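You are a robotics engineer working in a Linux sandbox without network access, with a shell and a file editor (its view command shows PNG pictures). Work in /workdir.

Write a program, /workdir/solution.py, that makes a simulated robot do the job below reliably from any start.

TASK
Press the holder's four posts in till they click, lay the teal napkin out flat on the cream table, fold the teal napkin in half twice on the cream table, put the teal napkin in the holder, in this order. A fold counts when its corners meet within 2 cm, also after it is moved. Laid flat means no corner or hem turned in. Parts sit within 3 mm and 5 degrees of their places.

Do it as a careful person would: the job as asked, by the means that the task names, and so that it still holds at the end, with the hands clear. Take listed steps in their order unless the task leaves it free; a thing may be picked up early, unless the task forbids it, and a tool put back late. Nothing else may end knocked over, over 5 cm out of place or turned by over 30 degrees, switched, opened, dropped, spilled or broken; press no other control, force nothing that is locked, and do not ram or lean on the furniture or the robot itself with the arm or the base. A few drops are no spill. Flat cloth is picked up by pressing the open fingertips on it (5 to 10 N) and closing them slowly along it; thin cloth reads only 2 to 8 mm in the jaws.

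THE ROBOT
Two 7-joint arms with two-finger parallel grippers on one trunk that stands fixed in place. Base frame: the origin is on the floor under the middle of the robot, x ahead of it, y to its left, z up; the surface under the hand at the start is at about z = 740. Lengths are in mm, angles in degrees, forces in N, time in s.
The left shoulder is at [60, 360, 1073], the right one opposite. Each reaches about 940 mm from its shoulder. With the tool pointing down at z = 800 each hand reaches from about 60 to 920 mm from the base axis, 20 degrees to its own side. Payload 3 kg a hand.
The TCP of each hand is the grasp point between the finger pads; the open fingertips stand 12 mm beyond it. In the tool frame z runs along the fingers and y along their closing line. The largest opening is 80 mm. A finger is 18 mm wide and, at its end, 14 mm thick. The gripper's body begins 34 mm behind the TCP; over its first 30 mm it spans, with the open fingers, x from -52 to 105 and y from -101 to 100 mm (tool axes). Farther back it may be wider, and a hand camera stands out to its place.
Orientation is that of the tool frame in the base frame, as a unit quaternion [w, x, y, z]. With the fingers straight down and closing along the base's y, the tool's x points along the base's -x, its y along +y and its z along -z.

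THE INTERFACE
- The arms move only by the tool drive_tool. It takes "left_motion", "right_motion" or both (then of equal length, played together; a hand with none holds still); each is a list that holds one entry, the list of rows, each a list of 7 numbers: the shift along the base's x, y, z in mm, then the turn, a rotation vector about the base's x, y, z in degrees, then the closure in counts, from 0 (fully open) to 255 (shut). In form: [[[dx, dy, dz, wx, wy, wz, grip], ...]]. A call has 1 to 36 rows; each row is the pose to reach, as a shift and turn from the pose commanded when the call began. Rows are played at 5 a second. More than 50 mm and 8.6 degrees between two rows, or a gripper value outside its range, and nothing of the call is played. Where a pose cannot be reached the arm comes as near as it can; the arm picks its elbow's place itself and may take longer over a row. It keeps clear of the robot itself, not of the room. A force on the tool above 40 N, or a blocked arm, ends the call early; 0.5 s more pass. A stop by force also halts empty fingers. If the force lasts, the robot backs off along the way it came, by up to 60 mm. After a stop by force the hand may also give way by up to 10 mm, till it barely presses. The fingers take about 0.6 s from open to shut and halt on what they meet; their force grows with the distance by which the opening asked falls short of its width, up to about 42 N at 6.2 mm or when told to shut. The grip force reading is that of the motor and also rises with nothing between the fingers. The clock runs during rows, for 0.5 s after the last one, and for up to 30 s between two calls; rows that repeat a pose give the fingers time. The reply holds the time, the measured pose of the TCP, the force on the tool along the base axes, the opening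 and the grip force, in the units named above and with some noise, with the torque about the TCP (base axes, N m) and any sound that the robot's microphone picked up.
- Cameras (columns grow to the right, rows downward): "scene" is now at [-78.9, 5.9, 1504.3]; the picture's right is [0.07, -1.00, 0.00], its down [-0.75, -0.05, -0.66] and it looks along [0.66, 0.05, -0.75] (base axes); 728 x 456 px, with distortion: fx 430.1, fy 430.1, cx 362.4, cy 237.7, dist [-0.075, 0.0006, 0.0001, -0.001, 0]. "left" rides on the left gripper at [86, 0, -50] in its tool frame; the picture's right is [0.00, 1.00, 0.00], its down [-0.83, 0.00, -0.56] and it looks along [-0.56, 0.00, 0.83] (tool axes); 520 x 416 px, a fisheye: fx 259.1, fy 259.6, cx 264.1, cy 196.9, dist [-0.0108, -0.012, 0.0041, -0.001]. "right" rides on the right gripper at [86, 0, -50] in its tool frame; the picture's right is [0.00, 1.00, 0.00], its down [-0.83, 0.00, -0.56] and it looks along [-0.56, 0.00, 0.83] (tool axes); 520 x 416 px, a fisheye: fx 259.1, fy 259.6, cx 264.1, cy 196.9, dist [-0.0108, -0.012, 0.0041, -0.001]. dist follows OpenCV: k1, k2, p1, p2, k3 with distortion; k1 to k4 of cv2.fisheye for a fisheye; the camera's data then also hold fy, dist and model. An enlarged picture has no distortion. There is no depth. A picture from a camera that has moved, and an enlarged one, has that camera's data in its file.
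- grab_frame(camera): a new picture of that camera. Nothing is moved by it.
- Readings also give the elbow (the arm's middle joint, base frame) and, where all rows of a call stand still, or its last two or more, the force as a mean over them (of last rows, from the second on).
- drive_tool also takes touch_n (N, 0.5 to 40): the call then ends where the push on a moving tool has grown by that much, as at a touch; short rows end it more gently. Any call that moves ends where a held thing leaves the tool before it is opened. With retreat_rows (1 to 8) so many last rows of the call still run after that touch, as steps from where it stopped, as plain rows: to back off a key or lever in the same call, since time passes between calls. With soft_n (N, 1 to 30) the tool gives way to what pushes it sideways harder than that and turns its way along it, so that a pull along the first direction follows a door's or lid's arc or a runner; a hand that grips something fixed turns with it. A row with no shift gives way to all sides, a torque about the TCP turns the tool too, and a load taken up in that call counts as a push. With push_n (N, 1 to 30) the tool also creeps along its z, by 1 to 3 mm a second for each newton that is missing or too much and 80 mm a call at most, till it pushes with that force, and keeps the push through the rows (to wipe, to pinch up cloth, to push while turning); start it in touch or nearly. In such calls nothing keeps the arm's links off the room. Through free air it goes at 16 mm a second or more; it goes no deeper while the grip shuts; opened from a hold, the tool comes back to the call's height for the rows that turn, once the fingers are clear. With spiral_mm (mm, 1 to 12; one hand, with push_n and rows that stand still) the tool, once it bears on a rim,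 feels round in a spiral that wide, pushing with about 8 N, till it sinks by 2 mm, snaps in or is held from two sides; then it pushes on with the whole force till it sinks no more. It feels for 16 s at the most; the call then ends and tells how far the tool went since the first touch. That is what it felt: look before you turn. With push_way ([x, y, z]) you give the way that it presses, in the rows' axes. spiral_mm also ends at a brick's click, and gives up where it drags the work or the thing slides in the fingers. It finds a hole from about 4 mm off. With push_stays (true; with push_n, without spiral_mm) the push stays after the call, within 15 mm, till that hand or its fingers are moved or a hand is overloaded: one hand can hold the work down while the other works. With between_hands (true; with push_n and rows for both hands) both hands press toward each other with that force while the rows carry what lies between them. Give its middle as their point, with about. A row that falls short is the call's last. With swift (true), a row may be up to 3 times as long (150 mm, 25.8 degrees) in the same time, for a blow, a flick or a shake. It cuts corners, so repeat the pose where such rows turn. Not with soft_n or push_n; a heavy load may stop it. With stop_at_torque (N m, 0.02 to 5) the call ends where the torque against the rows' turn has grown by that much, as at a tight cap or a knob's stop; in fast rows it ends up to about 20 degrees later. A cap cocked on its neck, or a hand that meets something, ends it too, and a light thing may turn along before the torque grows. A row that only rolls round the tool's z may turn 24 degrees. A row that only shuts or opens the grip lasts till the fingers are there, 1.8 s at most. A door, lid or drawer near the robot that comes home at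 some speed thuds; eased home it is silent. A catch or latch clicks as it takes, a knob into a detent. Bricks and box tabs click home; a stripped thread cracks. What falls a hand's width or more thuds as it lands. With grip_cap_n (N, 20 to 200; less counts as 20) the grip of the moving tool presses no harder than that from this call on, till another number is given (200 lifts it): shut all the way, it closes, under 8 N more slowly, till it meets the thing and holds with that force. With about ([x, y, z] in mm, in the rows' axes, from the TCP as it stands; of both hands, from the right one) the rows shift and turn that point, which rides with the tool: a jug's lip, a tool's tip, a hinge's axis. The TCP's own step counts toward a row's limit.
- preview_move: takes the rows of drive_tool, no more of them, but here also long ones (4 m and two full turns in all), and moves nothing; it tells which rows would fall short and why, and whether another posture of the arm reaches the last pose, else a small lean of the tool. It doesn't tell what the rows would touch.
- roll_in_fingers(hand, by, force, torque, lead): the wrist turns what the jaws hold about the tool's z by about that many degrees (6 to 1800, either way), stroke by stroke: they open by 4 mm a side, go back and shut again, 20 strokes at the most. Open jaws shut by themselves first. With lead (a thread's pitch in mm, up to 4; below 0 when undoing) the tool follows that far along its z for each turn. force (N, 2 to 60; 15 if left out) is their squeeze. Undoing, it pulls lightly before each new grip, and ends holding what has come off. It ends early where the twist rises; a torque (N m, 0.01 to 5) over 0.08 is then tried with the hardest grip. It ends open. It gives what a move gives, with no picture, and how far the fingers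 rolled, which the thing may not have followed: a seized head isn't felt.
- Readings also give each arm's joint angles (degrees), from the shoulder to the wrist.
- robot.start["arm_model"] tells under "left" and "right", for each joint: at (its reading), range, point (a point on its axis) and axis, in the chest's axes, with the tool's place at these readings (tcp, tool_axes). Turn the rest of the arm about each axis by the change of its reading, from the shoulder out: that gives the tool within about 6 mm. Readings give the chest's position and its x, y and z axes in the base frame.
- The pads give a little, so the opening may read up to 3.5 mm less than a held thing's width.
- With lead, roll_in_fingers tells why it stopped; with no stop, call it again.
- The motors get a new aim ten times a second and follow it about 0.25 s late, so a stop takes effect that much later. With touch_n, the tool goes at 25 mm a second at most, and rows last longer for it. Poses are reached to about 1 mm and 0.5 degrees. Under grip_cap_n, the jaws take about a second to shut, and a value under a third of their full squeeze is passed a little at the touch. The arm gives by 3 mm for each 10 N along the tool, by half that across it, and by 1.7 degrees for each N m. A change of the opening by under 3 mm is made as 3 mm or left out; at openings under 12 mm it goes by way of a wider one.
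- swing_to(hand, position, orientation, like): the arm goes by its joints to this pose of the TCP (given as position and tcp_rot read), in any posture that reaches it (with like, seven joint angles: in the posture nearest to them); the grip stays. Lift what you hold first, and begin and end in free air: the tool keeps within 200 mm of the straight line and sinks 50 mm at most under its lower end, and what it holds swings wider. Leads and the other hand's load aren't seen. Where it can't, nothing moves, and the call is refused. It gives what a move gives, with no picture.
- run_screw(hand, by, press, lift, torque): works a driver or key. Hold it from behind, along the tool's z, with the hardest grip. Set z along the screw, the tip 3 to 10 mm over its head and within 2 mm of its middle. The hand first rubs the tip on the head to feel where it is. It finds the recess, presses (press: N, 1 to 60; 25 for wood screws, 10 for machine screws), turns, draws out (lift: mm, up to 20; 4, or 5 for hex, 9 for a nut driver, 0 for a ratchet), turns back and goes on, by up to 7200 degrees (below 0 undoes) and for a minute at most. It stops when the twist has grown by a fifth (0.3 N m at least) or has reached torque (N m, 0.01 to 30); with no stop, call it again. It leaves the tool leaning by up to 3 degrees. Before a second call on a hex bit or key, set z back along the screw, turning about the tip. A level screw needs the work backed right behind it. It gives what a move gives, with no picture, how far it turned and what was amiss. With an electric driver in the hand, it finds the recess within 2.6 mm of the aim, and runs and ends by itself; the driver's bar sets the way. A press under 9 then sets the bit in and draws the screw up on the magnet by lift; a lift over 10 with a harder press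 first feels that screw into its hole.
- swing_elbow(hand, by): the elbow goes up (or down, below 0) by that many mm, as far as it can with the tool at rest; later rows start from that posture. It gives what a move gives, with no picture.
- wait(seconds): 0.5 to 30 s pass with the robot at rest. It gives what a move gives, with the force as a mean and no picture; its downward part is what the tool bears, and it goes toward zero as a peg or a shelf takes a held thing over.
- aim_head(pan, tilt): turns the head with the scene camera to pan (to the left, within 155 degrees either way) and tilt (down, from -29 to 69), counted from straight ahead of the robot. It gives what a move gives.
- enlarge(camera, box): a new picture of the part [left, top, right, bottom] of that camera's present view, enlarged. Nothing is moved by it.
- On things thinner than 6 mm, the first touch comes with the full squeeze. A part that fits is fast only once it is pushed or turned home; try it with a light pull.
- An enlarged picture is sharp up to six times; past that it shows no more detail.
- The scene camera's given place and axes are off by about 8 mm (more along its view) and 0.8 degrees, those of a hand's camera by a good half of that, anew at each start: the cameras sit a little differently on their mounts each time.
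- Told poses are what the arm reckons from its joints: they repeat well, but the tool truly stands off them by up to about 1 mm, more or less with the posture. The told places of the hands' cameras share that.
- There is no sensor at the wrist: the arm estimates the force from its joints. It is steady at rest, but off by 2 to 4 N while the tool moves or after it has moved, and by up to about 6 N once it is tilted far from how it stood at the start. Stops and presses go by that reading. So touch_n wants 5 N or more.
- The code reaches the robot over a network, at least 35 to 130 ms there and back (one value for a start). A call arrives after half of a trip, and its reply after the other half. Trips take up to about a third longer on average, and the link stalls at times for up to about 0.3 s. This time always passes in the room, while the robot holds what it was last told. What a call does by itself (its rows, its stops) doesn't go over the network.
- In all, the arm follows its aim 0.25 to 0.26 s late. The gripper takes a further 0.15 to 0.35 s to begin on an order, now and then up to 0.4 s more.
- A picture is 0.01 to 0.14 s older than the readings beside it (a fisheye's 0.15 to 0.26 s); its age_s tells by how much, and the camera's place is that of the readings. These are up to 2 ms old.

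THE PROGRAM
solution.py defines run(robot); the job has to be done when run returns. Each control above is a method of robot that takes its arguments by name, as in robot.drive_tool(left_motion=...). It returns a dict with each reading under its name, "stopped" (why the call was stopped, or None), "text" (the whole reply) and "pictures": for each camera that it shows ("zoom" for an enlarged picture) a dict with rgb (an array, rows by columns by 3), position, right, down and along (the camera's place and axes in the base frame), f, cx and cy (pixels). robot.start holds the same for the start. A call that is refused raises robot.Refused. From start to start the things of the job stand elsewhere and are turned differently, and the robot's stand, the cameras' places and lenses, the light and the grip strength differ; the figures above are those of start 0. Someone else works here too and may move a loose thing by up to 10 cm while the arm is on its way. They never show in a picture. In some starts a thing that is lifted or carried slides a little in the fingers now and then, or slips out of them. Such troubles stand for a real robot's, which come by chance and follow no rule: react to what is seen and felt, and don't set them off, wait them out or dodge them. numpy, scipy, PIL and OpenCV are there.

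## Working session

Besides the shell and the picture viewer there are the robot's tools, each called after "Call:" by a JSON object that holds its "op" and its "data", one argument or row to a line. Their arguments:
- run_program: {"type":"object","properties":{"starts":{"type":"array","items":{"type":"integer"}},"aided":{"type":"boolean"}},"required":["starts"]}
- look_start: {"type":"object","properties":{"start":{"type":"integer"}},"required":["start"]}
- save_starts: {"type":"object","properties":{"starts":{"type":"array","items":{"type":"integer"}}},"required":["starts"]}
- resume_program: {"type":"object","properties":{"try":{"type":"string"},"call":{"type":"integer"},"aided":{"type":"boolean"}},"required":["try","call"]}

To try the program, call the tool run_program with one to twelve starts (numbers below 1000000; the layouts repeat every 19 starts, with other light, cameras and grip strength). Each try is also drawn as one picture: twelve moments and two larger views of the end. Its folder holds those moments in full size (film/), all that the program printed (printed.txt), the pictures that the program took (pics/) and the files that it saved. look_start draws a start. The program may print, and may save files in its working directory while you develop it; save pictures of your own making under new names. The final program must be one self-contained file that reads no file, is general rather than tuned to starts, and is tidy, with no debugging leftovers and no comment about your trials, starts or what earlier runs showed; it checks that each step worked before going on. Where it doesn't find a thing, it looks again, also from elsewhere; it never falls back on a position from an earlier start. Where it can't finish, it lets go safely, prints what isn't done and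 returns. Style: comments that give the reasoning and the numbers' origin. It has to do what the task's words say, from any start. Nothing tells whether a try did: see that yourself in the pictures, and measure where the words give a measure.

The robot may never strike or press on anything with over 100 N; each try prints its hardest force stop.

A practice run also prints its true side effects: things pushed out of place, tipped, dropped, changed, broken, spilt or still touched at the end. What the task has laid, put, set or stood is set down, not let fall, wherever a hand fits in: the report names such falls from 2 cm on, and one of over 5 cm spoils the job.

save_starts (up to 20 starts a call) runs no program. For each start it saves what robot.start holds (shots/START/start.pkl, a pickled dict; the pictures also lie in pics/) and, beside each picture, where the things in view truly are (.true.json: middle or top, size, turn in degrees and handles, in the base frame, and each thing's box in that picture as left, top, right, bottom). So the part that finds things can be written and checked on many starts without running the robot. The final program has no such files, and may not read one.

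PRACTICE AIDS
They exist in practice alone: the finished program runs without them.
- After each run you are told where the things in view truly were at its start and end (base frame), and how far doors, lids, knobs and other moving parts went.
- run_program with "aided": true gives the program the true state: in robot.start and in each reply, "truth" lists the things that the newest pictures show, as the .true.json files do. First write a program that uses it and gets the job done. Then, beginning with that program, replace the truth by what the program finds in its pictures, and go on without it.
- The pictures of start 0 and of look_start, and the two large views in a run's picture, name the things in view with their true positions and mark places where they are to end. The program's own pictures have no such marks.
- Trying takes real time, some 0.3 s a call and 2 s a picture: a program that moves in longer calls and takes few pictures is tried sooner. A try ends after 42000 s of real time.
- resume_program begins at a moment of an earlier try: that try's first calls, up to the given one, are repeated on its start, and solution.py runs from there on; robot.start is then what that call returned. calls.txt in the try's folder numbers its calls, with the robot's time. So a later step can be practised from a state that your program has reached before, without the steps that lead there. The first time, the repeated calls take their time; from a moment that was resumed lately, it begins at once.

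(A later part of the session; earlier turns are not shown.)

Call:
{"op": "run_program", "data": {
  "starts": [0,11,13,1,8,2,3,4,5,6,10,17],
  "aided": true
}}

```text
start 0: the program ran to its end; ended at 3066 s after 1688 calls; force stops 0; side effects: none; picture: runs/052_start0/film.png
truly, at the start (base frame, mm): napkin holder middle [604.0, -82.0, 749.0], turned -96.0 degrees; beech post middle [518.0, 465.0, 778.0], turned -97.0 degrees; beech post middle [568.0, 459.0, 778.0], turned -97.0 degrees; beech post middle [617.0, 452.0, 778.0], turned -97.0 degrees; beech post middle [667.0, 446.0, 778.0], turned -97.0 degrees; teal napkin middle [692.0, 213.0, 761.0], its own corners [[635.0, 243.0, 756.0], [653.0, 93.0, 747.0], [706.0, 264.0, 787.0], [718.0, 358.0, 741.0]], 20% lying open; cream table top [720.0, 70.0, 740.0], turned -90.0 degrees; holder top [604.0, -82.0, 758.0], turned -96.0 degrees; drilled block middle [592.0, 456.0, 749.0], turned -97.0 degrees
truly, at the end (base frame, mm): napkin holder middle [606.0, -82.0, 749.0], turned -95.0 degrees; beech post middle [596.0, -204.0, 779.0], turned 29.0 degrees; beech post middle [727.0, -92.0, 779.0], turned 124.0 degrees; beech post middle [484.0, -72.0, 779.0], turned 54.0 degrees; beech post middle [616.0, 39.0, 779.0], turned -117.0 degrees; teal napkin middle [601.0, 139.0, 747.0], its own corners [[722.0, 287.0, 741.0], [683.0, 302.0, 745.0], [395.0, 89.0, 741.0], [418.0, 109.0, 748.0]], 42% lying open; cream table top [720.0, 70.0, 740.0], turned -90.0 degrees; holder top [606.0, -82.0, 758.0], turned -95.0 degrees; drink can ring pull middle [653.0, -573.0, 1024.0], turned to -0.0 degrees (shut 0.0, open 100.0); drink can middle [648.0, -570.0, 968.0], turned -120.0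 degrees
truly, parts that move: drink can ring pull turns from 0 (shut) to 100 (open) degrees: -0 at the start, -0 to -0 on the way, -0 at the end
Not done: napkin laid flat, folded twice and put in the holder (the napkin is not folded and in the holder).

start 11: the program ran to its end; ended at 3458 s after 1746 calls; force stops 0; side effects: none; picture: runs/052_start11/film.png
truly, at the start (base frame, mm): napkin holder middle [669.0, -214.0, 749.0], turned -94.0 degrees; beech post middle [608.0, 372.0, 778.0], turned -101.0 degrees; beech post middle [657.0, 362.0, 778.0], turned -101.0 degrees; beech post middle [706.0, 352.0, 778.0], turned -101.0 degrees; beech post middle [755.0, 342.0, 778.0], turned -101.0 degrees; teal napkin middle [649.0, 181.0, 763.0], its own corners [[565.0, 176.0, 741.0], [666.0, 65.0, 741.0], [644.0, 150.0, 794.0], [603.0, 307.0, 741.0]], 20% lying open; cream table top [770.0, 20.0, 740.0], turned -90.0 degrees; holder top [669.0, -214.0, 758.0], turned -94.0 degrees; drilled block middle [682.0, 357.0, 749.0], turned -101.0 degrees
truly, at the end (base frame, mm): napkin holder middle [667.0, -215.0, 749.0], turned -96.0 degrees; beech post middle [654.0, -337.0, 779.0], turned 101.0 degrees; beech post middle [788.0, -228.0, 779.0], turned 88.0 degrees; beech post middle [545.0, -203.0, 779.0], turned -139.0 degrees; beech post middle [679.0, -94.0, 779.0], turned -127.0 degrees; teal napkin middle [713.0, 101.0, 743.0], its own corners [[854.0, 264.0, 745.0], [851.0, -70.0, 743.0], [522.0, -68.0, 749.0], [601.0, 248.0, 741.0]], 86% lying open; cream table top [770.0, 20.0, 740.0], turned -90.0 degrees; holder top [667.0, -215.0, 758.0], turned -96.0 degrees
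truly, parts that move: drink can ring pull turns from 0 (shut) to 100 (open) degrees: -0 at the start, -0 to -0 on the way, -0 at the end
Not done: napkin laid flat, folded twice and put in the holder (the napkin would not lie flat).

start 13: the program ran to its end; ended at 814 s after 510 calls; force stops 0; side effects: none; picture: runs/052_start13/film.png
truly, at the start (base frame, mm): napkin holder middle [694.0, -195.0, 749.0], turned -16.0 degrees; beech post middle [600.0, 321.0, 778.0], turned -79.0 degrees; beech post middle [650.0, 330.0, 779.0], turned -79.0 degrees; beech post middle [699.0, 339.0, 778.0], turned -79.0 degrees; beech post middle [748.0, 349.0, 778.0], turned -79.0 degrees; teal napkin middle [655.0, 217.0, 766.0], its own corners [[589.0, 203.0, 741.0], [706.0, 115.0, 753.0], [639.0, 191.0, 812.0], [574.0, 306.0, 779.0]], 16% lying open; cream table top [770.0, 20.0, 740.0], turned -90.0 degrees; holder top [694.0, -195.0, 758.0], turned -16.0 degrees; drilled block middle [674.0, 335.0, 749.0], turned -79.0 degrees
truly, at the end (base frame, mm): napkin holder middle [694.0, -195.0, 749.0], turned -16.0 degrees; beech post middle [660.0, -312.0, 779.0], turned 106.0 degrees; beech post middle [536.0, -469.0, 747.0], turned -130.0 degrees; beech post middle [811.0, -228.0, 779.0], turned 111.0 degrees; beech post middle [576.0, -161.0, 779.0], turned -134.0 degrees; teal napkin middle [547.0, 223.0, 764.0], its own corners [[450.0, 210.0, 747.0], [525.0, 177.0, 741.0], [536.0, 295.0, 741.0], [440.0, 226.0, 741.0]], 13% lying open; cream table top [770.0, 20.0, 740.0], turned -90.0 degrees; holder top [694.0, -195.0, 758.0], turned -16.0 degrees
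truly, parts that move: drink can ring pull turns from 0 (shut) to 100 (open) degrees: -0 at the start, -0 to -0 on the way, -0 at the end
Not done: posts pressed in; napkin laid flat, folded twice and put in the holder (a post was lost or would not go in).

start 1: the program ran to its end; ended at 719 s after 474 calls; force stops 0; side effects: nh post on the floor; picture: runs/052_start1/film.png
truly, at the start (base frame, mm): napkin holder middle [653.0, -169.0, 749.0], turned 137.0 degrees; beech post middle [431.0, 416.0, 778.0], turned -102.0 degrees; beech post middle [480.0, 405.0, 778.0], turned -102.0 degrees; beech post middle [529.0, 394.0, 778.0], turned -102.0 degrees; beech post middle [578.0, 384.0, 778.0], turned -102.0 degrees; teal napkin middle [605.0, 169.0, 763.0], its own corners [[535.0, 127.0, 744.0], [669.0, 75.0, 741.0], [593.0, 183.0, 806.0], [507.0, 269.0, 741.0]], 19% lying open; cream table top [670.0, 20.0, 740.0], turned -90.0 degrees; holder top [653.0, -169.0, 758.0], turned 137.0 degrees; drilled block middle [505.0, 400.0, 749.0], turned -102.0 degrees
truly, at the end (base frame, mm): napkin holder middle [651.0, -169.0, 749.0], turned 137.0 degrees; beech post middle [735.0, -80.0, 779.0], turned 123.0 degrees; beech post middle [740.0, -253.0, 779.0], turned 110.0 degrees; beech post middle [563.0, -85.0, 779.0], turned -131.0 degrees; teal napkin middle [563.0, 196.0, 759.0], its own corners [[483.0, 230.0, 741.0], [526.0, 148.0, 741.0], [540.0, 269.0, 744.0], [473.0, 205.0, 741.0]], 16% lying open; cream table top [670.0, 20.0, 740.0], turned -90.0 degrees; holder top [651.0, -169.0, 758.0], turned 137.0 degrees; drink can ring pull middle [603.0, -623.0, 1024.0], turned to -0.0 degrees (shut 0.0, open 100.0);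 drink can middle [598.0, -620.0, 968.0], turned -120.0 degrees
truly, parts that move: drink can ring pull turns from 0 (shut) to 100 (open) degrees: -0 at the start, -0 to -0 on the way, -0 at the end
Not done: posts pressed in; napkin laid flat, folded twice and put in the holder (a post was lost or would not go in).

start 8: the program ran to its end; ended at 2717 s after 1901 calls; force stops 18, the hardest at 56 N; side effects: none; picture: runs/052_start8/film.png
truly, at the start (base frame, mm): napkin holder middle [662.0, -166.0, 749.0], turned -159.0 degrees; beech post middle [471.0, 411.0, 778.0], turned -111.0 degrees; beech post middle [518.0, 393.0, 778.0], turned -111.0 degrees; beech post middle [564.0, 375.0, 778.0], turned -111.0 degrees; beech post middle [611.0, 357.0, 778.0], turned -111.0 degrees; teal napkin middle [540.0, 145.0, 761.0], its own corners [[470.0, 153.0, 741.0], [574.0, 43.0, 742.0], [544.0, 207.0, 798.0], [519.0, 263.0, 742.0]], 16% lying open; cream table top [670.0, 20.0, 740.0], turned -90.0 degrees; holder top [662.0, -166.0, 758.0], turned -159.0 degrees; drilled block middle [541.0, 384.0, 749.0], turned -111.0 degrees
truly, at the end (base frame, mm): napkin holder middle [655.0, -168.0, 749.0], turned -162.0 degrees; beech post middle [483.0, 530.0, 778.0], turned -104.0 degrees; beech post middle [695.0, -425.0, 747.0], turned 111.0 degrees; beech post middle [618.0, -52.0, 779.0], turned -128.0 degrees; beech post middle [539.0, -206.0, 779.0], turned -142.0 degrees; teal napkin middle [470.0, 89.0, 758.0], its own corners [[441.0, 120.0, 741.0], [568.0, 66.0, 741.0], [569.0, 60.0, 741.0], [440.0, 159.0, 757.0]], 17% lying open; cream table top [670.0, 20.0, 740.0], turned -90.0 degrees; holder top [655.0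, -168.0, 758.0], turned -162.0 degrees; drink can ring pull middle [603.0, -623.0, 1024.0], turned to -0.0 degrees (shut 0.0, open 100.0); drink can middle [598.0, -620.0, 968.0], turned -120.0 degrees
truly, parts that move: drink can ring pull turns from 0 (shut) to 100 (open) degrees: -0 at the start, -0 to -0 on the way, -0 at the end
Not done: posts pressed in; napkin laid flat, folded twice and put in the holder (a post was lost or would not go in).

start 2: the program ran to its end; ended at 2586 s after 1341 calls; force stops 0; side effects: none; picture: runs/052_start2/film.png
truly, at the start (base frame, mm): napkin holder middle [452.0, -187.0, 749.0], turned 17.0 degrees; beech post middle [478.0, 430.0, 778.0], turned -78.0 degrees; beech post middle [527.0, 440.0, 778.0], turned -78.0 degrees; beech post middle [576.0, 450.0, 778.0], turned -78.0 degrees; beech post middle [625.0, 460.0, 778.0], turned -78.0 degrees; teal napkin middle [498.0, 251.0, 762.0], its own corners [[417.0, 235.0, 749.0], [541.0, 153.0, 741.0], [486.0, 258.0, 794.0], [416.0, 355.0, 741.0]], 19% lying open; cream table top [570.0, 70.0, 740.0], turned -90.0 degrees; holder top [452.0, -187.0, 758.0], turned 17.0 degrees; drilled block middle [552.0, 445.0, 749.0], turned -78.0 degrees
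truly, at the end (base frame, mm): napkin holder middle [457.0, -186.0, 749.0], turned 15.0 degrees; beech post middle [489.0, -303.0, 779.0], turned -6.0 degrees; beech post middle [425.0, -68.0, 779.0], turned -141.0 degrees; beech post middle [340.0, -218.0, 779.0], turned -151.0 degrees; beech post middle [575.0, -153.0, 779.0], turned -58.0 degrees; teal napkin middle [578.0, 131.0, 742.0], its own corners [[735.0, 316.0, 741.0], [725.0, -55.0, 745.0], [396.0, -41.0, 742.0], [413.0, 288.0, 741.0]], 89% lying open; cream table top [570.0, 70.0, 740.0], turned -90.0 degrees; holder top [457.0, -186.0, 758.0], turned 15.0 degrees; drink can ring pull middle [503.0, -573.0, 1024.0], turned to -0.0 degrees (shut 0.0, open 100.0); drink can middle [498.0, -570.0, 968.0], turned -120.0 degrees
truly, parts that move: drink can ring pull turns from 0 (shut) to 100 (open) degrees: -0 at the start, -0 to -0 on the way, -0 at the end
Not done: napkin laid flat, folded twice and put in the holder (the napkin would not lie flat).

start 3: the program ran to its end; ended at 425 s after 287 calls; force stops 0; side effects: none; picture: runs/052_start3/film.png
truly, at the start (base frame, mm): napkin holder middle [489.0, -148.0, 749.0], turned 110.0 degrees; beech post middle [389.0, 413.0, 778.0], turned -105.0 degrees; beech post middle [438.0, 400.0, 778.0], turned -105.0 degrees; beech post middle [486.0, 388.0, 778.0], turned -105.0 degrees; beech post middle [534.0, 375.0, 778.0], turned -105.0 degrees; teal napkin middle [570.0, 209.0, 763.0], its own corners [[502.0, 184.0, 741.0], [620.0, 110.0, 742.0], [523.0, 212.0, 777.0], [482.0, 321.0, 741.0]], 18% lying open; cream table top [620.0, 70.0, 740.0], turned -90.0 degrees; holder top [489.0, -148.0, 758.0],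 turned 110.0 degrees; drilled block middle [462.0, 394.0, 749.0], turned -105.0 degrees
truly, at the end (base frame, mm): napkin holder middle [495.0, -146.0, 749.0], turned 108.0 degrees; beech post middle [532.0, -262.0, 779.0], turned 104.0 degrees; beech post middle [458.0, -30.0, 779.0], turned -137.0 degrees; beech post middle [379.0, -183.0, 779.0], turned -152.0 degrees; beech post middle [611.0, -109.0, 779.0], turned -132.0 degrees; teal napkin middle [328.0, 20.0, 760.0], its own corners [[303.0, 62.0, 741.0], [396.0, -9.0, 768.0], [291.0, 16.0, 742.0], [351.0, 5.0, 740.0]], 17% lying open; cream table top [620.0, 70.0, 740.0], turned -90.0 degrees; holder top [495.0, -146.0, 758.0], turned 108.0 degrees; drink can ring pull middle [553.0, -573.0, 1024.0], turned to -0.0 degrees (shut 0.0, open 100.0); drink can middle [548.0, -570.0, 968.0], turned -120.0 degrees
truly, parts that move: drink can ring pull turns from 0 (shut) to 100 (open) degrees: -0 at the start, -0 to -0 on the way, -0 at the end
Not done: napkin laid flat, folded twice and put in the holder (no part of the napkin can be reached).

start 4: the program ran to its end; ended at 1808 s after 992 calls; force stops 0; side effects: none; picture: runs/052_start4/film.png
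truly, at the start (base frame, mm): napkin holder middle [570.0, -197.0, 749.0], turned -166.0 degrees; beech post middle [466.0, 343.0, 778.0], turned -87.0 degrees; beech post middle [516.0, 346.0, 778.0], turned -87.0 degrees; beech post middle [566.0, 348.0, 778.0], turned -87.0 degrees; beech post middle [615.0, 351.0, 778.0], turned -87.0 degrees; teal napkin middle [587.0, 187.0, 760.0], its own corners [[524.0, 158.0, 748.0], [614.0, 77.0, 743.0], [570.0, 203.0, 796.0], [542.0, 314.0, 743.0]], 19% lying open; cream table top [670.0, 20.0, 740.0], turned -90.0 degrees; holder top [570.0, -197.0, 758.0], turned -166.0 degrees; drilled block middle [541.0, 347.0, 749.0], turned -87.0 degrees
truly, at the end (base frame, mm): napkin holder middle [564.0, -201.0, 749.0], turned -171.0 degrees; beech post middle [684.0, -182.0, 779.0], turned -67.0 degrees; beech post middle [583.0, -322.0, 779.0], turned 102.0 degrees; beech post middle [545.0, -81.0, 779.0], turned -137.0 degrees; beech post middle [443.0, -221.0, 779.0], turned -150.0 degrees; teal napkin middle [516.0, 99.0, 743.0], its own corners [[413.0, -87.0, 744.0], [409.0, 248.0, 751.0], [684.0, 286.0, 746.0], [682.0, -42.0, 752.0]], 79% lying open; cream table top [670.0, 20.0, 740.0], turned -90.0 degrees; holder top [564.0, -201.0, 758.0], turned -171.0 degrees; drink can ring pull middle [603.0, -623.0, 1024.0], turned to -0.0 degrees (shut 0.0, open 100.0); drink can middle [598.0, -620.0, 968.0], turned -120.0 degrees
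truly, parts that move: drink can ring pull turns from 0 (shut) to 100 (open) degrees: -0 at the start, -0 to -0 on the way, -0 at the end
Not done: napkin laid flat, folded twice and put in the holder (the napkin would not lie flat).

start 5: the program ran to its end; ended at 852 s after 582 calls; force stops 0; side effects: nh post on the floor; picture: runs/052_start5/film.png
truly, at the start (base frame, mm): napkin holder middle [602.0, -277.0, 749.0], turned 7.0 degrees; beech post middle [330.0, 329.0, 778.0], turned -54.0 degrees; beech post middle [370.0, 358.0, 778.0], turned -54.0 degrees; beech post middle [411.0, 387.0, 778.0], turned -54.0 degrees; beech post middle [452.0, 417.0, 778.0], turned -54.0 degrees; teal napkin middle [506.0, 133.0, 764.0], its own corners [[424.0, 162.0, 741.0], [468.0, 17.0, 742.0], [467.0, 158.0, 798.0], [529.0, 254.0, 741.0]], 18% lying open; cream table top [620.0, 20.0, 740.0], turned -90.0 degrees; holder top [602.0, -277.0, 758.0], turned 7.0 degrees; drilled block middle [391.0, 373.0, 749.0], turned -54.0 degrees
truly, at the end (base frame, mm): napkin holder middle [600.0, -277.0, 749.0], turned 7.0 degrees; beech post middle [721.0, -263.0, 779.0], turned 109.0 degrees; beech post middle [614.0, -398.0, 779.0], turned 38.0 degrees; beech post middle [586.0, -156.0, 779.0], turned -159.0 degrees; teal napkin middle [710.0, 3.0, 758.0], its own corners [[624.0, 70.0, 741.0], [634.0, -26.0, 741.0], [684.0, 46.0, 780.0], [678.0, 3.0, 744.0]], 14% lying open; cream table top [620.0, 20.0, 740.0], turned -90.0 degrees; holder top [600.0, -277.0, 758.0], turned 7.0 degrees; drink can ring pull middle [553.0, -623.0, 1024.0], turned to -0.0 degrees (shut 0.0, open 100.0); drink can middle [548.0, -620.0, 968.0],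 turned -120.0 degrees
truly, parts that move: drink can ring pull turns from 0 (shut) to 100 (open) degrees: -0 at the start, -0 to -0 on the way, -0 at the end
Not done: posts pressed in; napkin laid flat, folded twice and put in the holder (a post was lost or would not go in).

start 6: the program ran to its end; ended at 5252 s after 2770 calls; force stops 5, the hardest at 53 N; side effects: none; picture: runs/052_start6/film.png
truly, at the start (base frame, mm): napkin holder middle [557.0, -118.0, 749.0], turned -16.0 degrees; beech post middle [491.0, 439.0, 778.0], turned -82.0 degrees; beech post middle [540.0, 446.0, 778.0], turned -82.0 degrees; beech post middle [590.0, 453.0, 778.0], turned -82.0 degrees; beech post middle [639.0, 460.0, 778.0], turned -82.0 degrees; teal napkin middle [541.0, 256.0, 763.0], its own corners [[476.0, 239.0, 741.0], [591.0, 160.0, 742.0], [516.0, 258.0, 796.0], [446.0, 345.0, 741.0]], 18% lying open; cream table top [670.0, 70.0, 740.0], turned -90.0 degrees; holder top [557.0, -118.0, 758.0], turned -16.0 degrees; drilled block middle [565.0, 449.0, 749.0], turned -82.0 degrees
truly, at the end (base frame, mm): napkin holder middle [515.0, -53.0, 749.0], turned -15.0 degrees; beech post middle [398.0, -22.0, 779.0], turned -137.0 degrees; beech post middle [547.0, 65.0, 779.0], turned -119.0 degrees; beech post middle [633.0, -85.0, 779.0], turned -116.0 degrees; beech post middle [484.0, -171.0, 779.0], turned 143.0 degrees; teal napkin middle [571.0, 149.0, 749.0], its own corners [[508.0, 256.0, 743.0], [460.0, 105.0, 763.0], [451.0, 141.0, 747.0], [500.0, 260.0, 745.0]], 27% lying open; cream table top [670.0, 70.0, 740.0], turned -90.0 degrees; holder top [515.0, -53.0, 758.0], turned -15.0 degrees; drink can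 ring pull middle [603.0, -573.0, 1024.0], turned to -0.0 degrees (shut 0.0, open 100.0); drink can middle [598.0, -570.0, 968.0], turned -120.0 degrees
truly, parts that move: drink can ring pull turns from 0 (shut) to 100 (open) degrees: -0 at the start, -0 to -0 on the way, -0 at the end
Not done: napkin laid flat, folded twice and put in the holder (the napkin is not folded and in the holder).

start 10: the program ran to its end; ended at 5573 s after 2913 calls; force stops 20, the hardest at 81 N; side effects: none; picture: runs/052_start10/film.png
truly, at the start (base frame, mm): napkin holder middle [660.0, -147.0, 749.0], turned -4.0 degrees; beech post middle [491.0, 335.0, 778.0], turned -82.0 degrees; beech post middle [541.0, 342.0, 778.0], turned -82.0 degrees; beech post middle [590.0, 350.0, 778.0], turned -82.0 degrees; beech post middle [640.0, 357.0, 778.0], turned -82.0 degrees; teal napkin middle [615.0, 203.0, 764.0], its own corners [[531.0, 192.0, 741.0], [639.0, 83.0, 742.0], [626.0, 292.0, 747.0], [586.0, 328.0, 741.0]], 18% lying open; cream table top [670.0, 20.0, 740.0], turned -90.0 degrees; holder top [660.0, -147.0, 758.0], turned -4.0 degrees; drilled block middle [565.0, 346.0, 749.0], turned -82.0 degrees
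truly, at the end (base frame, mm): napkin holder middle [664.0, -147.0, 749.0], turned -3.0 degrees; beech post middle [657.0, -269.0, 779.0], turned 113.0 degrees; beech post middle [786.0, -154.0, 779.0], turned 118.0 degrees; beech post middle [542.0, -140.0, 779.0], turned 137.0 degrees; beech post middle [671.0, -25.0, 779.0], turned -120.0 degrees; teal napkin middle [664.0, 107.0, 747.0], its own corners [[501.0, 293.0, 741.0], [803.0, 233.0, 742.0], [770.0, -16.0, 761.0], [520.0, -30.0, 741.0]], 67% lying open; cream table top [670.0, 20.0, 740.0], turned -90.0 degrees; holder top [664.0, -147.0, 758.0], turned -3.0 degrees; drink can ring pull middle [603.0, -623.0, 1024.0], turned to -0.0 degrees (shut 0.0, open 100.0); drink can middle [598.0, -620.0, 968.0], turned -120.0 degrees
truly, parts that move: drink can ring pull turns from 0 (shut) to 100 (open) degrees: -0 at the start, -0 to -0 on the way, -0 at the end
Not done: napkin laid flat, folded twice and put in the holder (the napkin would not lie flat).

start 17: the program ran to its end; ended at 4758 s after 2442 calls; force stops 0; side effects: none; picture: runs/052_start17/film.png
truly, at the start (base frame, mm): napkin holder middle [789.0, -148.0, 749.0], turned -139.0 degrees; beech post middle [635.0, 333.0, 778.0], turned -59.0 degrees; beech post middle [678.0, 359.0, 778.0], turned -59.0 degrees; beech post middle [720.0, 385.0, 778.0], turned -59.0 degrees; beech post middle [763.0, 410.0, 778.0], turned -59.0 degrees; teal napkin middle [638.0, 153.0, 761.0], its own corners [[578.0, 132.0, 741.0], [674.0, 39.0, 742.0], [628.0, 227.0, 783.0], [602.0, 302.0, 741.0]], 20% lying open; cream table top [770.0, 20.0, 740.0], turned -90.0 degrees; holder top [789.0, -148.0, 758.0],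 turned -139.0 degrees; drilled block middle [699.0, 372.0, 749.0], turned -59.0 degrees
truly, at the end (base frame, mm): napkin holder middle [814.0, -252.0, 749.0], turned 169.0 degrees; beech post middle [934.0, -275.0, 779.0], turned 73.0 degrees; beech post middle [791.0, -372.0, 779.0], turned 63.0 degrees; beech post middle [837.0, -132.0, 779.0], turned 88.0 degrees; beech post middle [694.0, -229.0, 779.0], turned 47.0 degrees; teal napkin middle [565.0, 136.0, 745.0], its own corners [[486.0, 245.0, 741.0], [484.0, 243.0, 741.0], [429.0, 124.0, 750.0], [439.0, 111.0, 752.0]], 30% lying open; cream table top [770.0, 20.0, 740.0], turned -90.0 degrees; holder top [814.0, -252.0, 758.0], turned 169.0 degrees
truly, parts that move: drink can ring pull turns from 0 (shut) to 100 (open) degrees: -0 at the start, -0 to -0 on the way, -0 at the end
Not done: napkin laid flat, folded twice and put in the holder (the napkin is not folded and in the holder).
```

```bash
cd /workdir && for s in 1 5; do echo "=== $s"; src/lg.sh runs/052_start$s 1,60 170 "peck\|push\|seat offset" ; done
```

```text
=== 1
 grip left <[578.6 384.7 785. ] yaw -12> w 13.9 t 50.8
 aim left [564.2 -84.4] [ 0.5 -1. ] False [([565, -85, 838], 0, -131)] <[565. -85.2 844.8] yaw -41>
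 heard snap 76.1
 grip left <[529.2 396.1 785. ] yaw -12> w 13.9 t 92.9
 grip right <[500.5 -15.8 782. ] yaw 38> w 13.9 t 128.6
 aim right [ 741.4 -253.2] [-0.1 1.5] True [([741, -253, 838], 0, 20)] <[ 741.1 -252.6 843.9] yaw 99>
 stop: row 5 (right hand): the held thing left the tool {'right': <[ 741.6 -253.2 839.3] yaw 69>}
 heard thud, thud, thud 153.4
 pinch <[604.5 186.3 752. ] yaw 0> off [ 0.8 -0.3 7.6] F [5.4] w [6.6] t 211.9
 grip left <[528.4 398.1 785. ] yaw -11> w 0 t 278.1
 grip left <[480.3 407.4 785. ] yaw -1> w 13.9 t 297.4
 grip right <[609.8 134.2 782. ] yaw 42> w 13.9 t 326.9
 aim right [ 741.6 -252.8] [-0. 1.2] True [([742, -254, 836], 0, -160)] <[ 741.8 -252.7 843.5] yaw 99>
 heard snap 364.8
 grip left <[431. 418.8 785. ] yaw -1> w 13.9 t 388.2
 grip right <[612. 134.5 782. ] yaw 42> w 13.9 t 421.5
 aim right [736.4 -80.2] [-0.4 1.6] True [([736, -80, 835], 0, -147)] <[736.2 -80. 844.1] yaw 112>
 heard snap 472.8
 pinch <[504.2 -3.8 752. ] yaw 0> off [ 0.6 -0.1 5.9] F [5.2] w [4.6] t 530.4
 examine [ 693. -175. 150.] [((0), True, ([ 667.6, -141. , 519. ]), 758), ((0.24051784237984322), False, ([ 653.4, -122.7]), 758)] [([735, -80, 779], 0, 123), ([740, -253
 examine [977. 463. 52.5] [((0), True, ([998.2, 493.9, 409.5]), 740), ((0.08562974500022275), False, ([988.1, 462.5]), 740)] [([735, -80, 779], 0, 123), ([740, -253, 779]
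 examine [ 707. -205. 82.5] [((0), True, ([ 674.9, -199.1, 449.5]), 758), ((0.47951556745388263), False, ([ 658.6, -178.2]), 758)] [([735, -80, 779], 0, 123), ([740, -253
 examine [977. 461. 52.5] [((0), True, ([1001.7, 473.4, 403.5]), 740), ((0.0834566752342078), False, ([994.6, 453.5]), 740)] [([735, -80, 779], 0, 123), ([740, -253, 779]
SEE end [550. 196. -20.] 168 159 fill 0.742 cell 0 area 20 C 0 | open 0.16 top 797 hems 93 122 93 27 diag 69 78 z [741 741 744 741] t 719
=== 5
 grip left <[451. 415.3 785. ] yaw 61> w 14 t 49.3
 aim left [ 587.2 -155.7] [-0.4 0.3] False [([589, -156, 837], 0, -159)] <[ 587.7 -155.3 843.9] yaw -44>
 heard snap 74.5
 grip left <[409.6 386.3 785. ] yaw 36> w 14 t 95.3
 grip right <[583.5 -63.2 782. ] yaw 30> w 14 t 129.3
 aim right [ 615.3 -398. ] [0. 0.] True [([615, -397, 837], 0, 38)] <[ 615. -397.7 844.2] yaw -74>
 heard snap 173
 grip left <[369.3 357.5 785. ] yaw 35 lean [-8.1 -5.8]> w 14 t 195.2
 grip right <[583. -62.2 782. ] yaw 30> w 14 t 227.4
 stop: row 19 (right hand): the held thing left the tool {'right': <[ 722.3 -264.2 843.2] yaw 99>}
 aim right [ 722.2 -263.7] [0.4 0.3] True [] <[ 722.3 -264.2 843.2] yaw 99>
 heard thud, thud 250.3
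 examine [ 717. -193. 105.] [((0), True, ([ 683.3, -204.4, 660. ]), 758), ((0.5224184506999154), False, ([ 656.4, -202.9]), 758)] [([329, 329, 778], 0, -54), ([-84, 204, 
 examine [ 717. -191. 97.5] [((0), True, ([ 684.8, -206.5, 466.5]), 758), ((0.5454178481586025), False, ([ 655.9, -185.2]), 758)] [([329, 329, 778], 0, -54), ([-84, 204, 
 examine [ 715. -175. 97.5] [((0), True, ([ 682.4, -187.8, 291.5]), 758), ((0.5446981527758852), False, ([ 659.1, -179. ]), 758)] [([329, 329, 778], 0, -54), ([-84, 204, 
 examine [ 597. -361. 82.5] [((0), True, ([ 594.9, -372.5, 272.5]), 758), ((0.4187076631362015), False, ([ 542.1, -338.4]), 758)] [([329, 329, 778], 0, -54), ([-84, 204, 
 examine [ 715. -193. 105.] [((0), True, ([ 681.9, -209.4, 475. ]), 758), ((0.540746820603527), False, ([ 656.4, -206.1]), 758)] [([329, 329, 778], 0, -54), ([-84, 204, 7
 examine [ 595. -361. 82.5] [((0), True, ([ 597.5, -372.5, 267.5]), 758), ((0.4130302452940356), False, ([ 540.4, -338.1]), 758)] [([329, 329, 778], 0, -54), ([-84, 204, 
 examine [ 717. -189. 97.5] [((0), True, ([ 683.3, -205. , 282.5]), 758), ((0.5330808172568149), False, ([ 656.6, -187.6]), 758)] [([329, 329, 778], 0, -54), ([-84, 204, 
 examine [ 595. -361. 82.5] [((0), True, ([ 564.5, -371. , 273.5]), 758), ((0.44549843172294984), False, ([ 535.6, -338.8]), 758)] [([329, 329, 778], 0, -54), ([-84, 204,
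 examine [ 715. -175. 97.5] [((0), True, ([ 683.4, -190.8, 292.5]), 758), ((0.5293549190710678), False, ([ 651.6, -167.5]), 758)] [([329, 329, 778], 0, -54), ([-84, 204, 
 examine [ 715. -191. 105.] [((0), True, ([ 681.4, -207.5, 479. ]), 758), ((0.5371296070456894), False, ([ 653.9, -200. ]), 758)] [([329, 329, 778], 0, -54), ([-84, 204, 
 examine [ 595. -361. 82.5] [((0), True, ([ 601. , -373.5, 257.5]), 758), ((0.426619455745447), False, ([ 536.1, -339.6]), 758)] [([329, 329, 778], 0, -54), ([-84, 204, 7
 examine [ 719. -195. 105.] [((0), True, ([ 686.8, -208.4, 300. ]), 758), ((0.501113802759561), False, ([ 659.6, -204.1]), 758)] [([329, 329, 778], 0, -54), ([-84, 204, 7
 examine [ 595. -361. 82.5] [((0), True, ([ 563.5, -367. , 276.5]), 758), ((0.3964807805896857), False, ([ 539.9, -337.8]), 758)] [([329, 329, 778], 0, -54), ([-84, 204, 
 examine [ 717. -193. 97.5] [((0), True, ([ 683.3, -206.9, 106.5]), 758), ((0.5192863739097987), False, ([ 655.4, -195.9]), 758)] [([329, 329, 778], 0, -54), ([-84, 204, 
 examine [ 595. -367. 75.] [((0), True, ([ 597. , -375.4, 264. ]), 758), ((0.3552981487626338), False, ([ 540.7, -372.1]), 758)] [([329, 329, 778], 0, -54), ([-84, 204, 7
 examine [ 719. -195. 97.5] [((0), True, ([ 685.3, -205.9, 103.5]), 758), ((0.5495420586152491), False, ([ 656.4, -187.1]), 758)] [([329, 329, 778], 0, -54), ([-84, 204, 
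 examine [ 597. -359. 82.5] [((0), True, ([ 604.9, -371.1, 267.5]), 758), ((0.41722755505390086), False, ([ 537.1, -338.4]), 758)] [([329, 329, 778], 0, -54), ([-84, 204,
 examine [ 715. -177. 105.] [((0), True, ([ 681.9, -193.7, 653. ]), 758), ((0.5197339392785645), False, ([ 658.6, -193.6]), 758)] [([329, 329, 778], 0, -54), ([-84, 204, 
 examine [ 595. -359. 82.5] [((0), True, ([ 566. , -369.6, 97.5]), 758), ((0.40168672483407697), False, ([ 535.1, -335.7]), 758)] [([329, 329, 778], 0, -54), ([-84, 204, 
 examine [ 717. -193. 105.] [((0), True, ([ 683.3, -205.4, 120. ]), 758), ((0.5089945642835672), False, ([ 657.9, -205.6]), 758)] [([329, 329, 778], 0, -54), ([-84, 204, 
 examine [ 595. -361. 82.5] [((0), True, ([ 600. , -372.5, 273.5]), 758), ((0.39321609907141014), False, ([ 536.1, -338.1]), 758)] [([329, 329, 778], 0, -54), ([-84, 204,
 examine [ 717. -193. 105.] [((0), True, ([ 683.8, -207.4, 651. ]), 758), ((0.5117637322728049), False, ([ 656.4, -205.6]), 758)] [([329, 329, 778], 0, -54), ([-84, 204, 
 examine [ 717. -193. 105.] [((0), True, ([ 683.3, -208.4, 299. ]), 758), ((0.506021092172321), False, ([ 654.9, -195.4]), 758)] [([329, 329, 778], 0, -54), ([-84, 204, 7
 examine [ 717. -193. 112.5] [((0), True, ([ 684.3, -209.4, 307.5]), 758), ((0.45403838123323603), False, ([ 655.1, -205.6]), 758)] [([329, 329, 778], 0, -54), ([-84, 204
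 examine [ 595. -361. 82.5] [((0), True, ([ 600. , -372.5, 275.5]), 758), ((0.4331811256125116), False, ([ 538.4, -339.1]), 758)] [([329, 329, 778], 0, -54), ([-84, 204, 
 examine [ 653. -213. 90.] [((0), True, ([ 621.3, -175.7, 255. ]), 758), ((0.29621232526219765), False, ([ 602.4, -190.2]), 758)] [([329, 329, 778], 0, -54), ([616, -398,
 examine [ 629. -181. 97.5] [((0), True, ([ 600.3, -171.1, 442.5]), 758)] [([329, 329, 778], 0, -54), ([616, -398, 779], 0, 38), ([588, -156, 779], 0, -160)]
 examine [ 717. -389. 7.5] [((0), True, ([ 713.3, -386.8, 369.5]), 758), ((0.3011406526677172), False, ([ 663.3, -358.6]), 758)] [([329, 329, 778], 0, -54), ([616, -398, 
 examine [ 551. -393. 22.5] [((0), True, ([ 555.7, -403.6, 8.5]), 758), ((0.30945990213578783), False, ([ 523.2, -371.4]), 758)] [([329, 329, 778], 0, -54), ([616, -398, 
 pinch <[513.1 133.3 752. ] yaw 0> off [ 0.5 -0. 8.1] F [5.4] w [7.6] t 640.4
 examine [ 595. -361. 82.5] [((0), True, ([ 600.5, -372. , 263.5]), 758), ((0.40829305765900303), False, ([ 538.1, -338.1]), 758)] [([329, 329, 778], 0, -54), ([616, -398
 examine [ 717. -191. 97.5] [((0), True, ([ 683.8, -202.5, 281.5]), 758), ((0.5089938856909901), False, ([ 658.4, -197.7]), 758)] [([329, 329, 778], 0, -54), ([616, -398,
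 examine [ 595. -361. 82.5] [((0), True, ([ 563.5, -374. , 277.5]), 758), ((0.38506764210289474), False, ([ 537.4, -354.1]), 758)] [([329, 329, 778], 0, -54), ([616, -398
 examine [ 717. -193. 97.5] [((0), True, ([ 683.3, -204.9, 291.5]), 758), ((0.5728176219004564), False, ([ 657.9, -182.9]), 758)] [([329, 329, 778], 0, -54), ([616, -398,
 examine [ 595. -363. 82.5] [((0), True, ([ 599.5, -374. , 261.5]), 758), ((0.401091068581445), False, ([ 534.9, -363.2]), 758)] [([329, 329, 778], 0, -54), ([616, -398, 
 examine [ 715. -191. 112.5] [((0), True, ([ 682.4, -205.5, 306.5]), 758), ((0.4304107878351174), False, ([ 652.2, -204.2]), 758)] [([329, 329, 778], 0, -54), ([616, -398
 examine [ 699. -149. 7.5] [((0), True, ([ 687.6, -144.9, 185.5]), 758), ((0.04311281747440428), False, ([ 709.1, -139.4]), 758)] [([329, 329, 778], 0, -54), ([616, -398,
 examine [ 695. -191. 120.] [((0), True, ([ 702.7, -169.1, 112. ]), 758), ((0.11459743301871464), False, ([ 676.8, -179.7]), 758)] [([329, 329, 778], 0, -54), ([616, -398
 examine [ 633. -183. 112.5] [((0), True, ([ 605.7, -163.2, 457.5]), 758)] [([329, 329, 778], 0, -54), ([616, -398, 779], 0, 38), ([588, -156, 779], 0, -160)]
 examine [ 697. -377. 82.5] [((0), True, ([ 690.7, -359.8, 264.5]), 758), ((0.3006157631792828), False, ([ 637.6, -362.6]), 758)] [([329, 329, 778], 0, -54), ([616, -398,
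 examine [ 553. -391. 30.] [((0), True, ([ 538.1, -401.1, 379. ]), 758), ((0.31016278451438334), False, ([ 505.2, -374.9]), 758)] [([329, 329, 778], 0, -54), ([616, -398,
 grip left <[328.2 328.3 785. ] yaw 36 lean [-16.2 -11.8]> w 14 t 776.7
 grip right <[538.5 -68. 782. ] yaw 32> w 14 t 806.7
 aim right [ 722. -264.] [0.6 0.2] True [([722, -263, 837], 0, -161)] <[ 722.2 -264. 843.6] yaw 98>
 heard snap 844.9
SEE end [698. -2. 6.] 188 132 fill 0.685 cell 0 area 17 C 0 | open 0.14 top 800 hems 97 96 56 86 diag 75 53 z [741 741 780 744] t 852
```

```bash
cd /workdir && for d in runs/052_*; do echo "== $d $(grep -h '^posts done' $d/log.txt)"; sed '/^posts done/q' $d/log.txt | grep -A1 "left the tool" | grep -v "^--\|  aim\|post \[" | sed 's/; the commanded pose.*{/ {/; s/ lean \[[^]]*\]//; s/  */ /g' | cut -c1-130; done; echo; src/lg.sh runs/052_start13 1,45 170 "peck\|push\|seat offset\|  aim"
```

```text
== runs/052_start0 posts done 589.9
 stop: stopped in row 5 (left hand): the held thing left the tool {'left': <[590.7 351.1 890. ] yaw -11>}
 holder [604. -81.3 -5.8] 0.77 [67 67 67 67]
 stop: stopped in row 7 (left hand): the held thing left the tool {'left': <[603.3 -91.7 902.9] yaw -174>}
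 holder [604. -81.3 -5.9] 0.76 [67 67 67 67]
 stop: stopped in row 15 (right hand): the held thing left the tool {'right': <[484. -69.7 829.4] yaw 35>}
 heard snap 310.6
== runs/052_start1 
 stop: stopped in row 5 (right hand): the held thing left the tool {'right': <[ 741.6 -253.2 839.3] yaw 69>}
 heard thud, thud, thud 153.4
== runs/052_start10 posts done 421.4
== runs/052_start11 posts done 438.7
 stop: stopped in row 13 (right hand): the held thing left the tool {'right': <[ 789.5 -224.8 890.5] yaw 79>}
== runs/052_start13 
 stop: stopped in row 21 (right hand): the held thing left the tool {'right': <[ 659.6 -311.3 843.2] yaw 4>}
== runs/052_start17 posts done 476.4
== runs/052_start2 posts done 528.5
 stop: stopped in row 16 (left hand): the held thing left the tool {'left': <[574.2 -83.9 889.8] yaw -40>}
 stop: stopped in row 14 (right hand): the held thing left the tool {'right': <[ 488.7 -304.1 890.2] yaw -73>}
== runs/052_start3 posts done 266.5
== runs/052_start4 posts done 292.7
== runs/052_start5 
 stop: stopped in row 19 (right hand): the held thing left the tool {'right': <[ 722.3 -264.2 843.2] yaw 99>}
== runs/052_start6 posts done 327.1
== runs/052_start8 
 stop: stopped in row 12 (right hand): the held thing left the tool {'right': <[ 701.5 -282.3 890.1] yaw 74>}
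 stop: stopped in row 6 (left hand): the held thing left the tool {'left': <[653. 434.9 792.2] yaw 72>}
 slid <[658.4 380.2 792. ] yaw 72> <[653.1 439.7 792. ] yaw 72 lean [0. 0.]> [ 0.5 1.9 -2.8] [0.12, -0.22, 0.05]

 grip left <[747.3 349.4 785. ] yaw 10> w 13.9 t 53.4
 heard snap 79
 grip left <[697.8 339.9 785. ] yaw 10> w 13.9 t 97
 grip right <[503.5 -76.2 782. ] yaw 33> w 13.8 t 130.3
 heard snap 178.6
 grip left <[635. 327.9 785. ] yaw 11> w 1.9 t 200.2
 pinch <[666.5 229.1 752. ] yaw -30> off [0.2 0.1 5.1] F [6.3] w [7.1] t 227.8
 grip left <[696.3 354.1 785. ] yaw 5> w 0 t 277.7
 grip left <[647.7 349.9 785. ] yaw 5> w 13.8 t 295.7
 grip right <[503. -76.2 782. ] yaw 33> w 13.9 t 326.6
 stop: row 21 (right hand): the held thing left the tool {'right': <[ 659.6 -311.3 843.2] yaw 4>}
 examine [ 821. -155. 90.] [((0), True, ([ 826.7, -133.7, 271. ]), 758), ((0.1513624873564994), False, ([ 795. , -129.3]), 758)] [([598, 345, 778], 0, -82), ([536, -469, 
 examine [ 627. -103. 15.] [((0), True, ([ 616.4, -123.8, 183. ]), 758), ((0.2578328889121328), False, ([ 643.3, -124.8]), 758)] [([598, 345, 778], 0, -82), ([536, -469, 
 examine [631. -55. 120.] [((0), True, ([653.7, -76.4, 116. ]), 758), ((0.1381873849241067), False, ([ 612.6, -116.7]), 758)] [([598, 345, 778], 0, -82), ([536, -469, 747
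 grip left <[646.4 349.9 785. ] yaw 5> w 0 t 415.6
 grip left <[598.2 345.5 785. ] yaw 5> w 13.9 t 433.6
 grip right <[502.2 -75.2 782. ] yaw 33> w 13.8 t 467.5
 heard snap 507.8
 examine [ 629. -103. 15.] [((0.3079079827981604), True, ([ 614.7, -113.3, 200. ]), 758), ((0.2556807918792139), False, ([ 619.4, -123.2]), 758)] [([660, -312, 779], 0, 1
 examine [631. -57. 120.] [((0), True, ([652.1, -74.8, 119. ]), 758), ((0.1463241873768544), False, ([ 614.6, -119.1]), 758)] [([660, -312, 779], 0, 106), ([536, -469, 74
 pinch <[564.5 76.9 752. ] yaw 0> off [ 0. -1.2 10.2] F [6.1] w [5.4] t 581.3
 examine [ 831. -169. 75.] [((0), True, ([ 833.5, -140. , 436. ]), 758), ((0.17084343632592716), False, ([ 784.7, -152. ]), 758)] [([660, -312, 779], 0, 106), ([536, -469
 examine [ 625. -105. 15.] [((0), True, ([ 614.9, -114.3, 18. ]), 758), ((0.2660637008643018), False, ([ 633.1, -121.7]), 758)] [([660, -312, 779], 0, 106), ([536, -469, 
 examine [631. -55. 120.] [((0), True, ([653.7, -75. , 301. ]), 758), ((0.13748649363788354), False, ([ 612.6, -116. ]), 758)] [([660, -312, 779], 0, 106), ([536, -469, 7
 grip left <[595.9 345.5 785. ] yaw 5> w 0 t 678.3
 examine [ 831. -167. 75.] [((0), True, ([ 832.9, -140. , 436. ]), 758), ((0.17950992379219163), False, ([ 785. , -158.1]), 758)] [([660, -312, 779], 0, 106), ([536, -469
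 examine [ 627. -103. 22.5] [((0), True, ([ 611.3, -125.8, 19.5]), 758), ((0.28596152499699573), False, ([ 622.3, -111.4]), 758)] [([660, -312, 779], 0, 106), ([536, -469
 grip left <[646.3 349.7 785. ] yaw 5> w 0 t 754.1
 grip left <[596.1 345.6 785. ] yaw 5> w 0 t 770.5
 examine [ 625. -105. 30.] [((0), True, ([ 608.5, -123.7, 210. ]), 758), ((0.15068317448557925), False, ([ 636.7, -116.2]), 758)] [([660, -312, 779], 0, 106), ([536, -469
SEE end [530. 222. 4.] 191 114 fill 0.731 cell 0 area 16 C 0 | open 0.13 top 807 hems 82 119 118 20 diag 121 98 z [747 741 741 741] t 814
```

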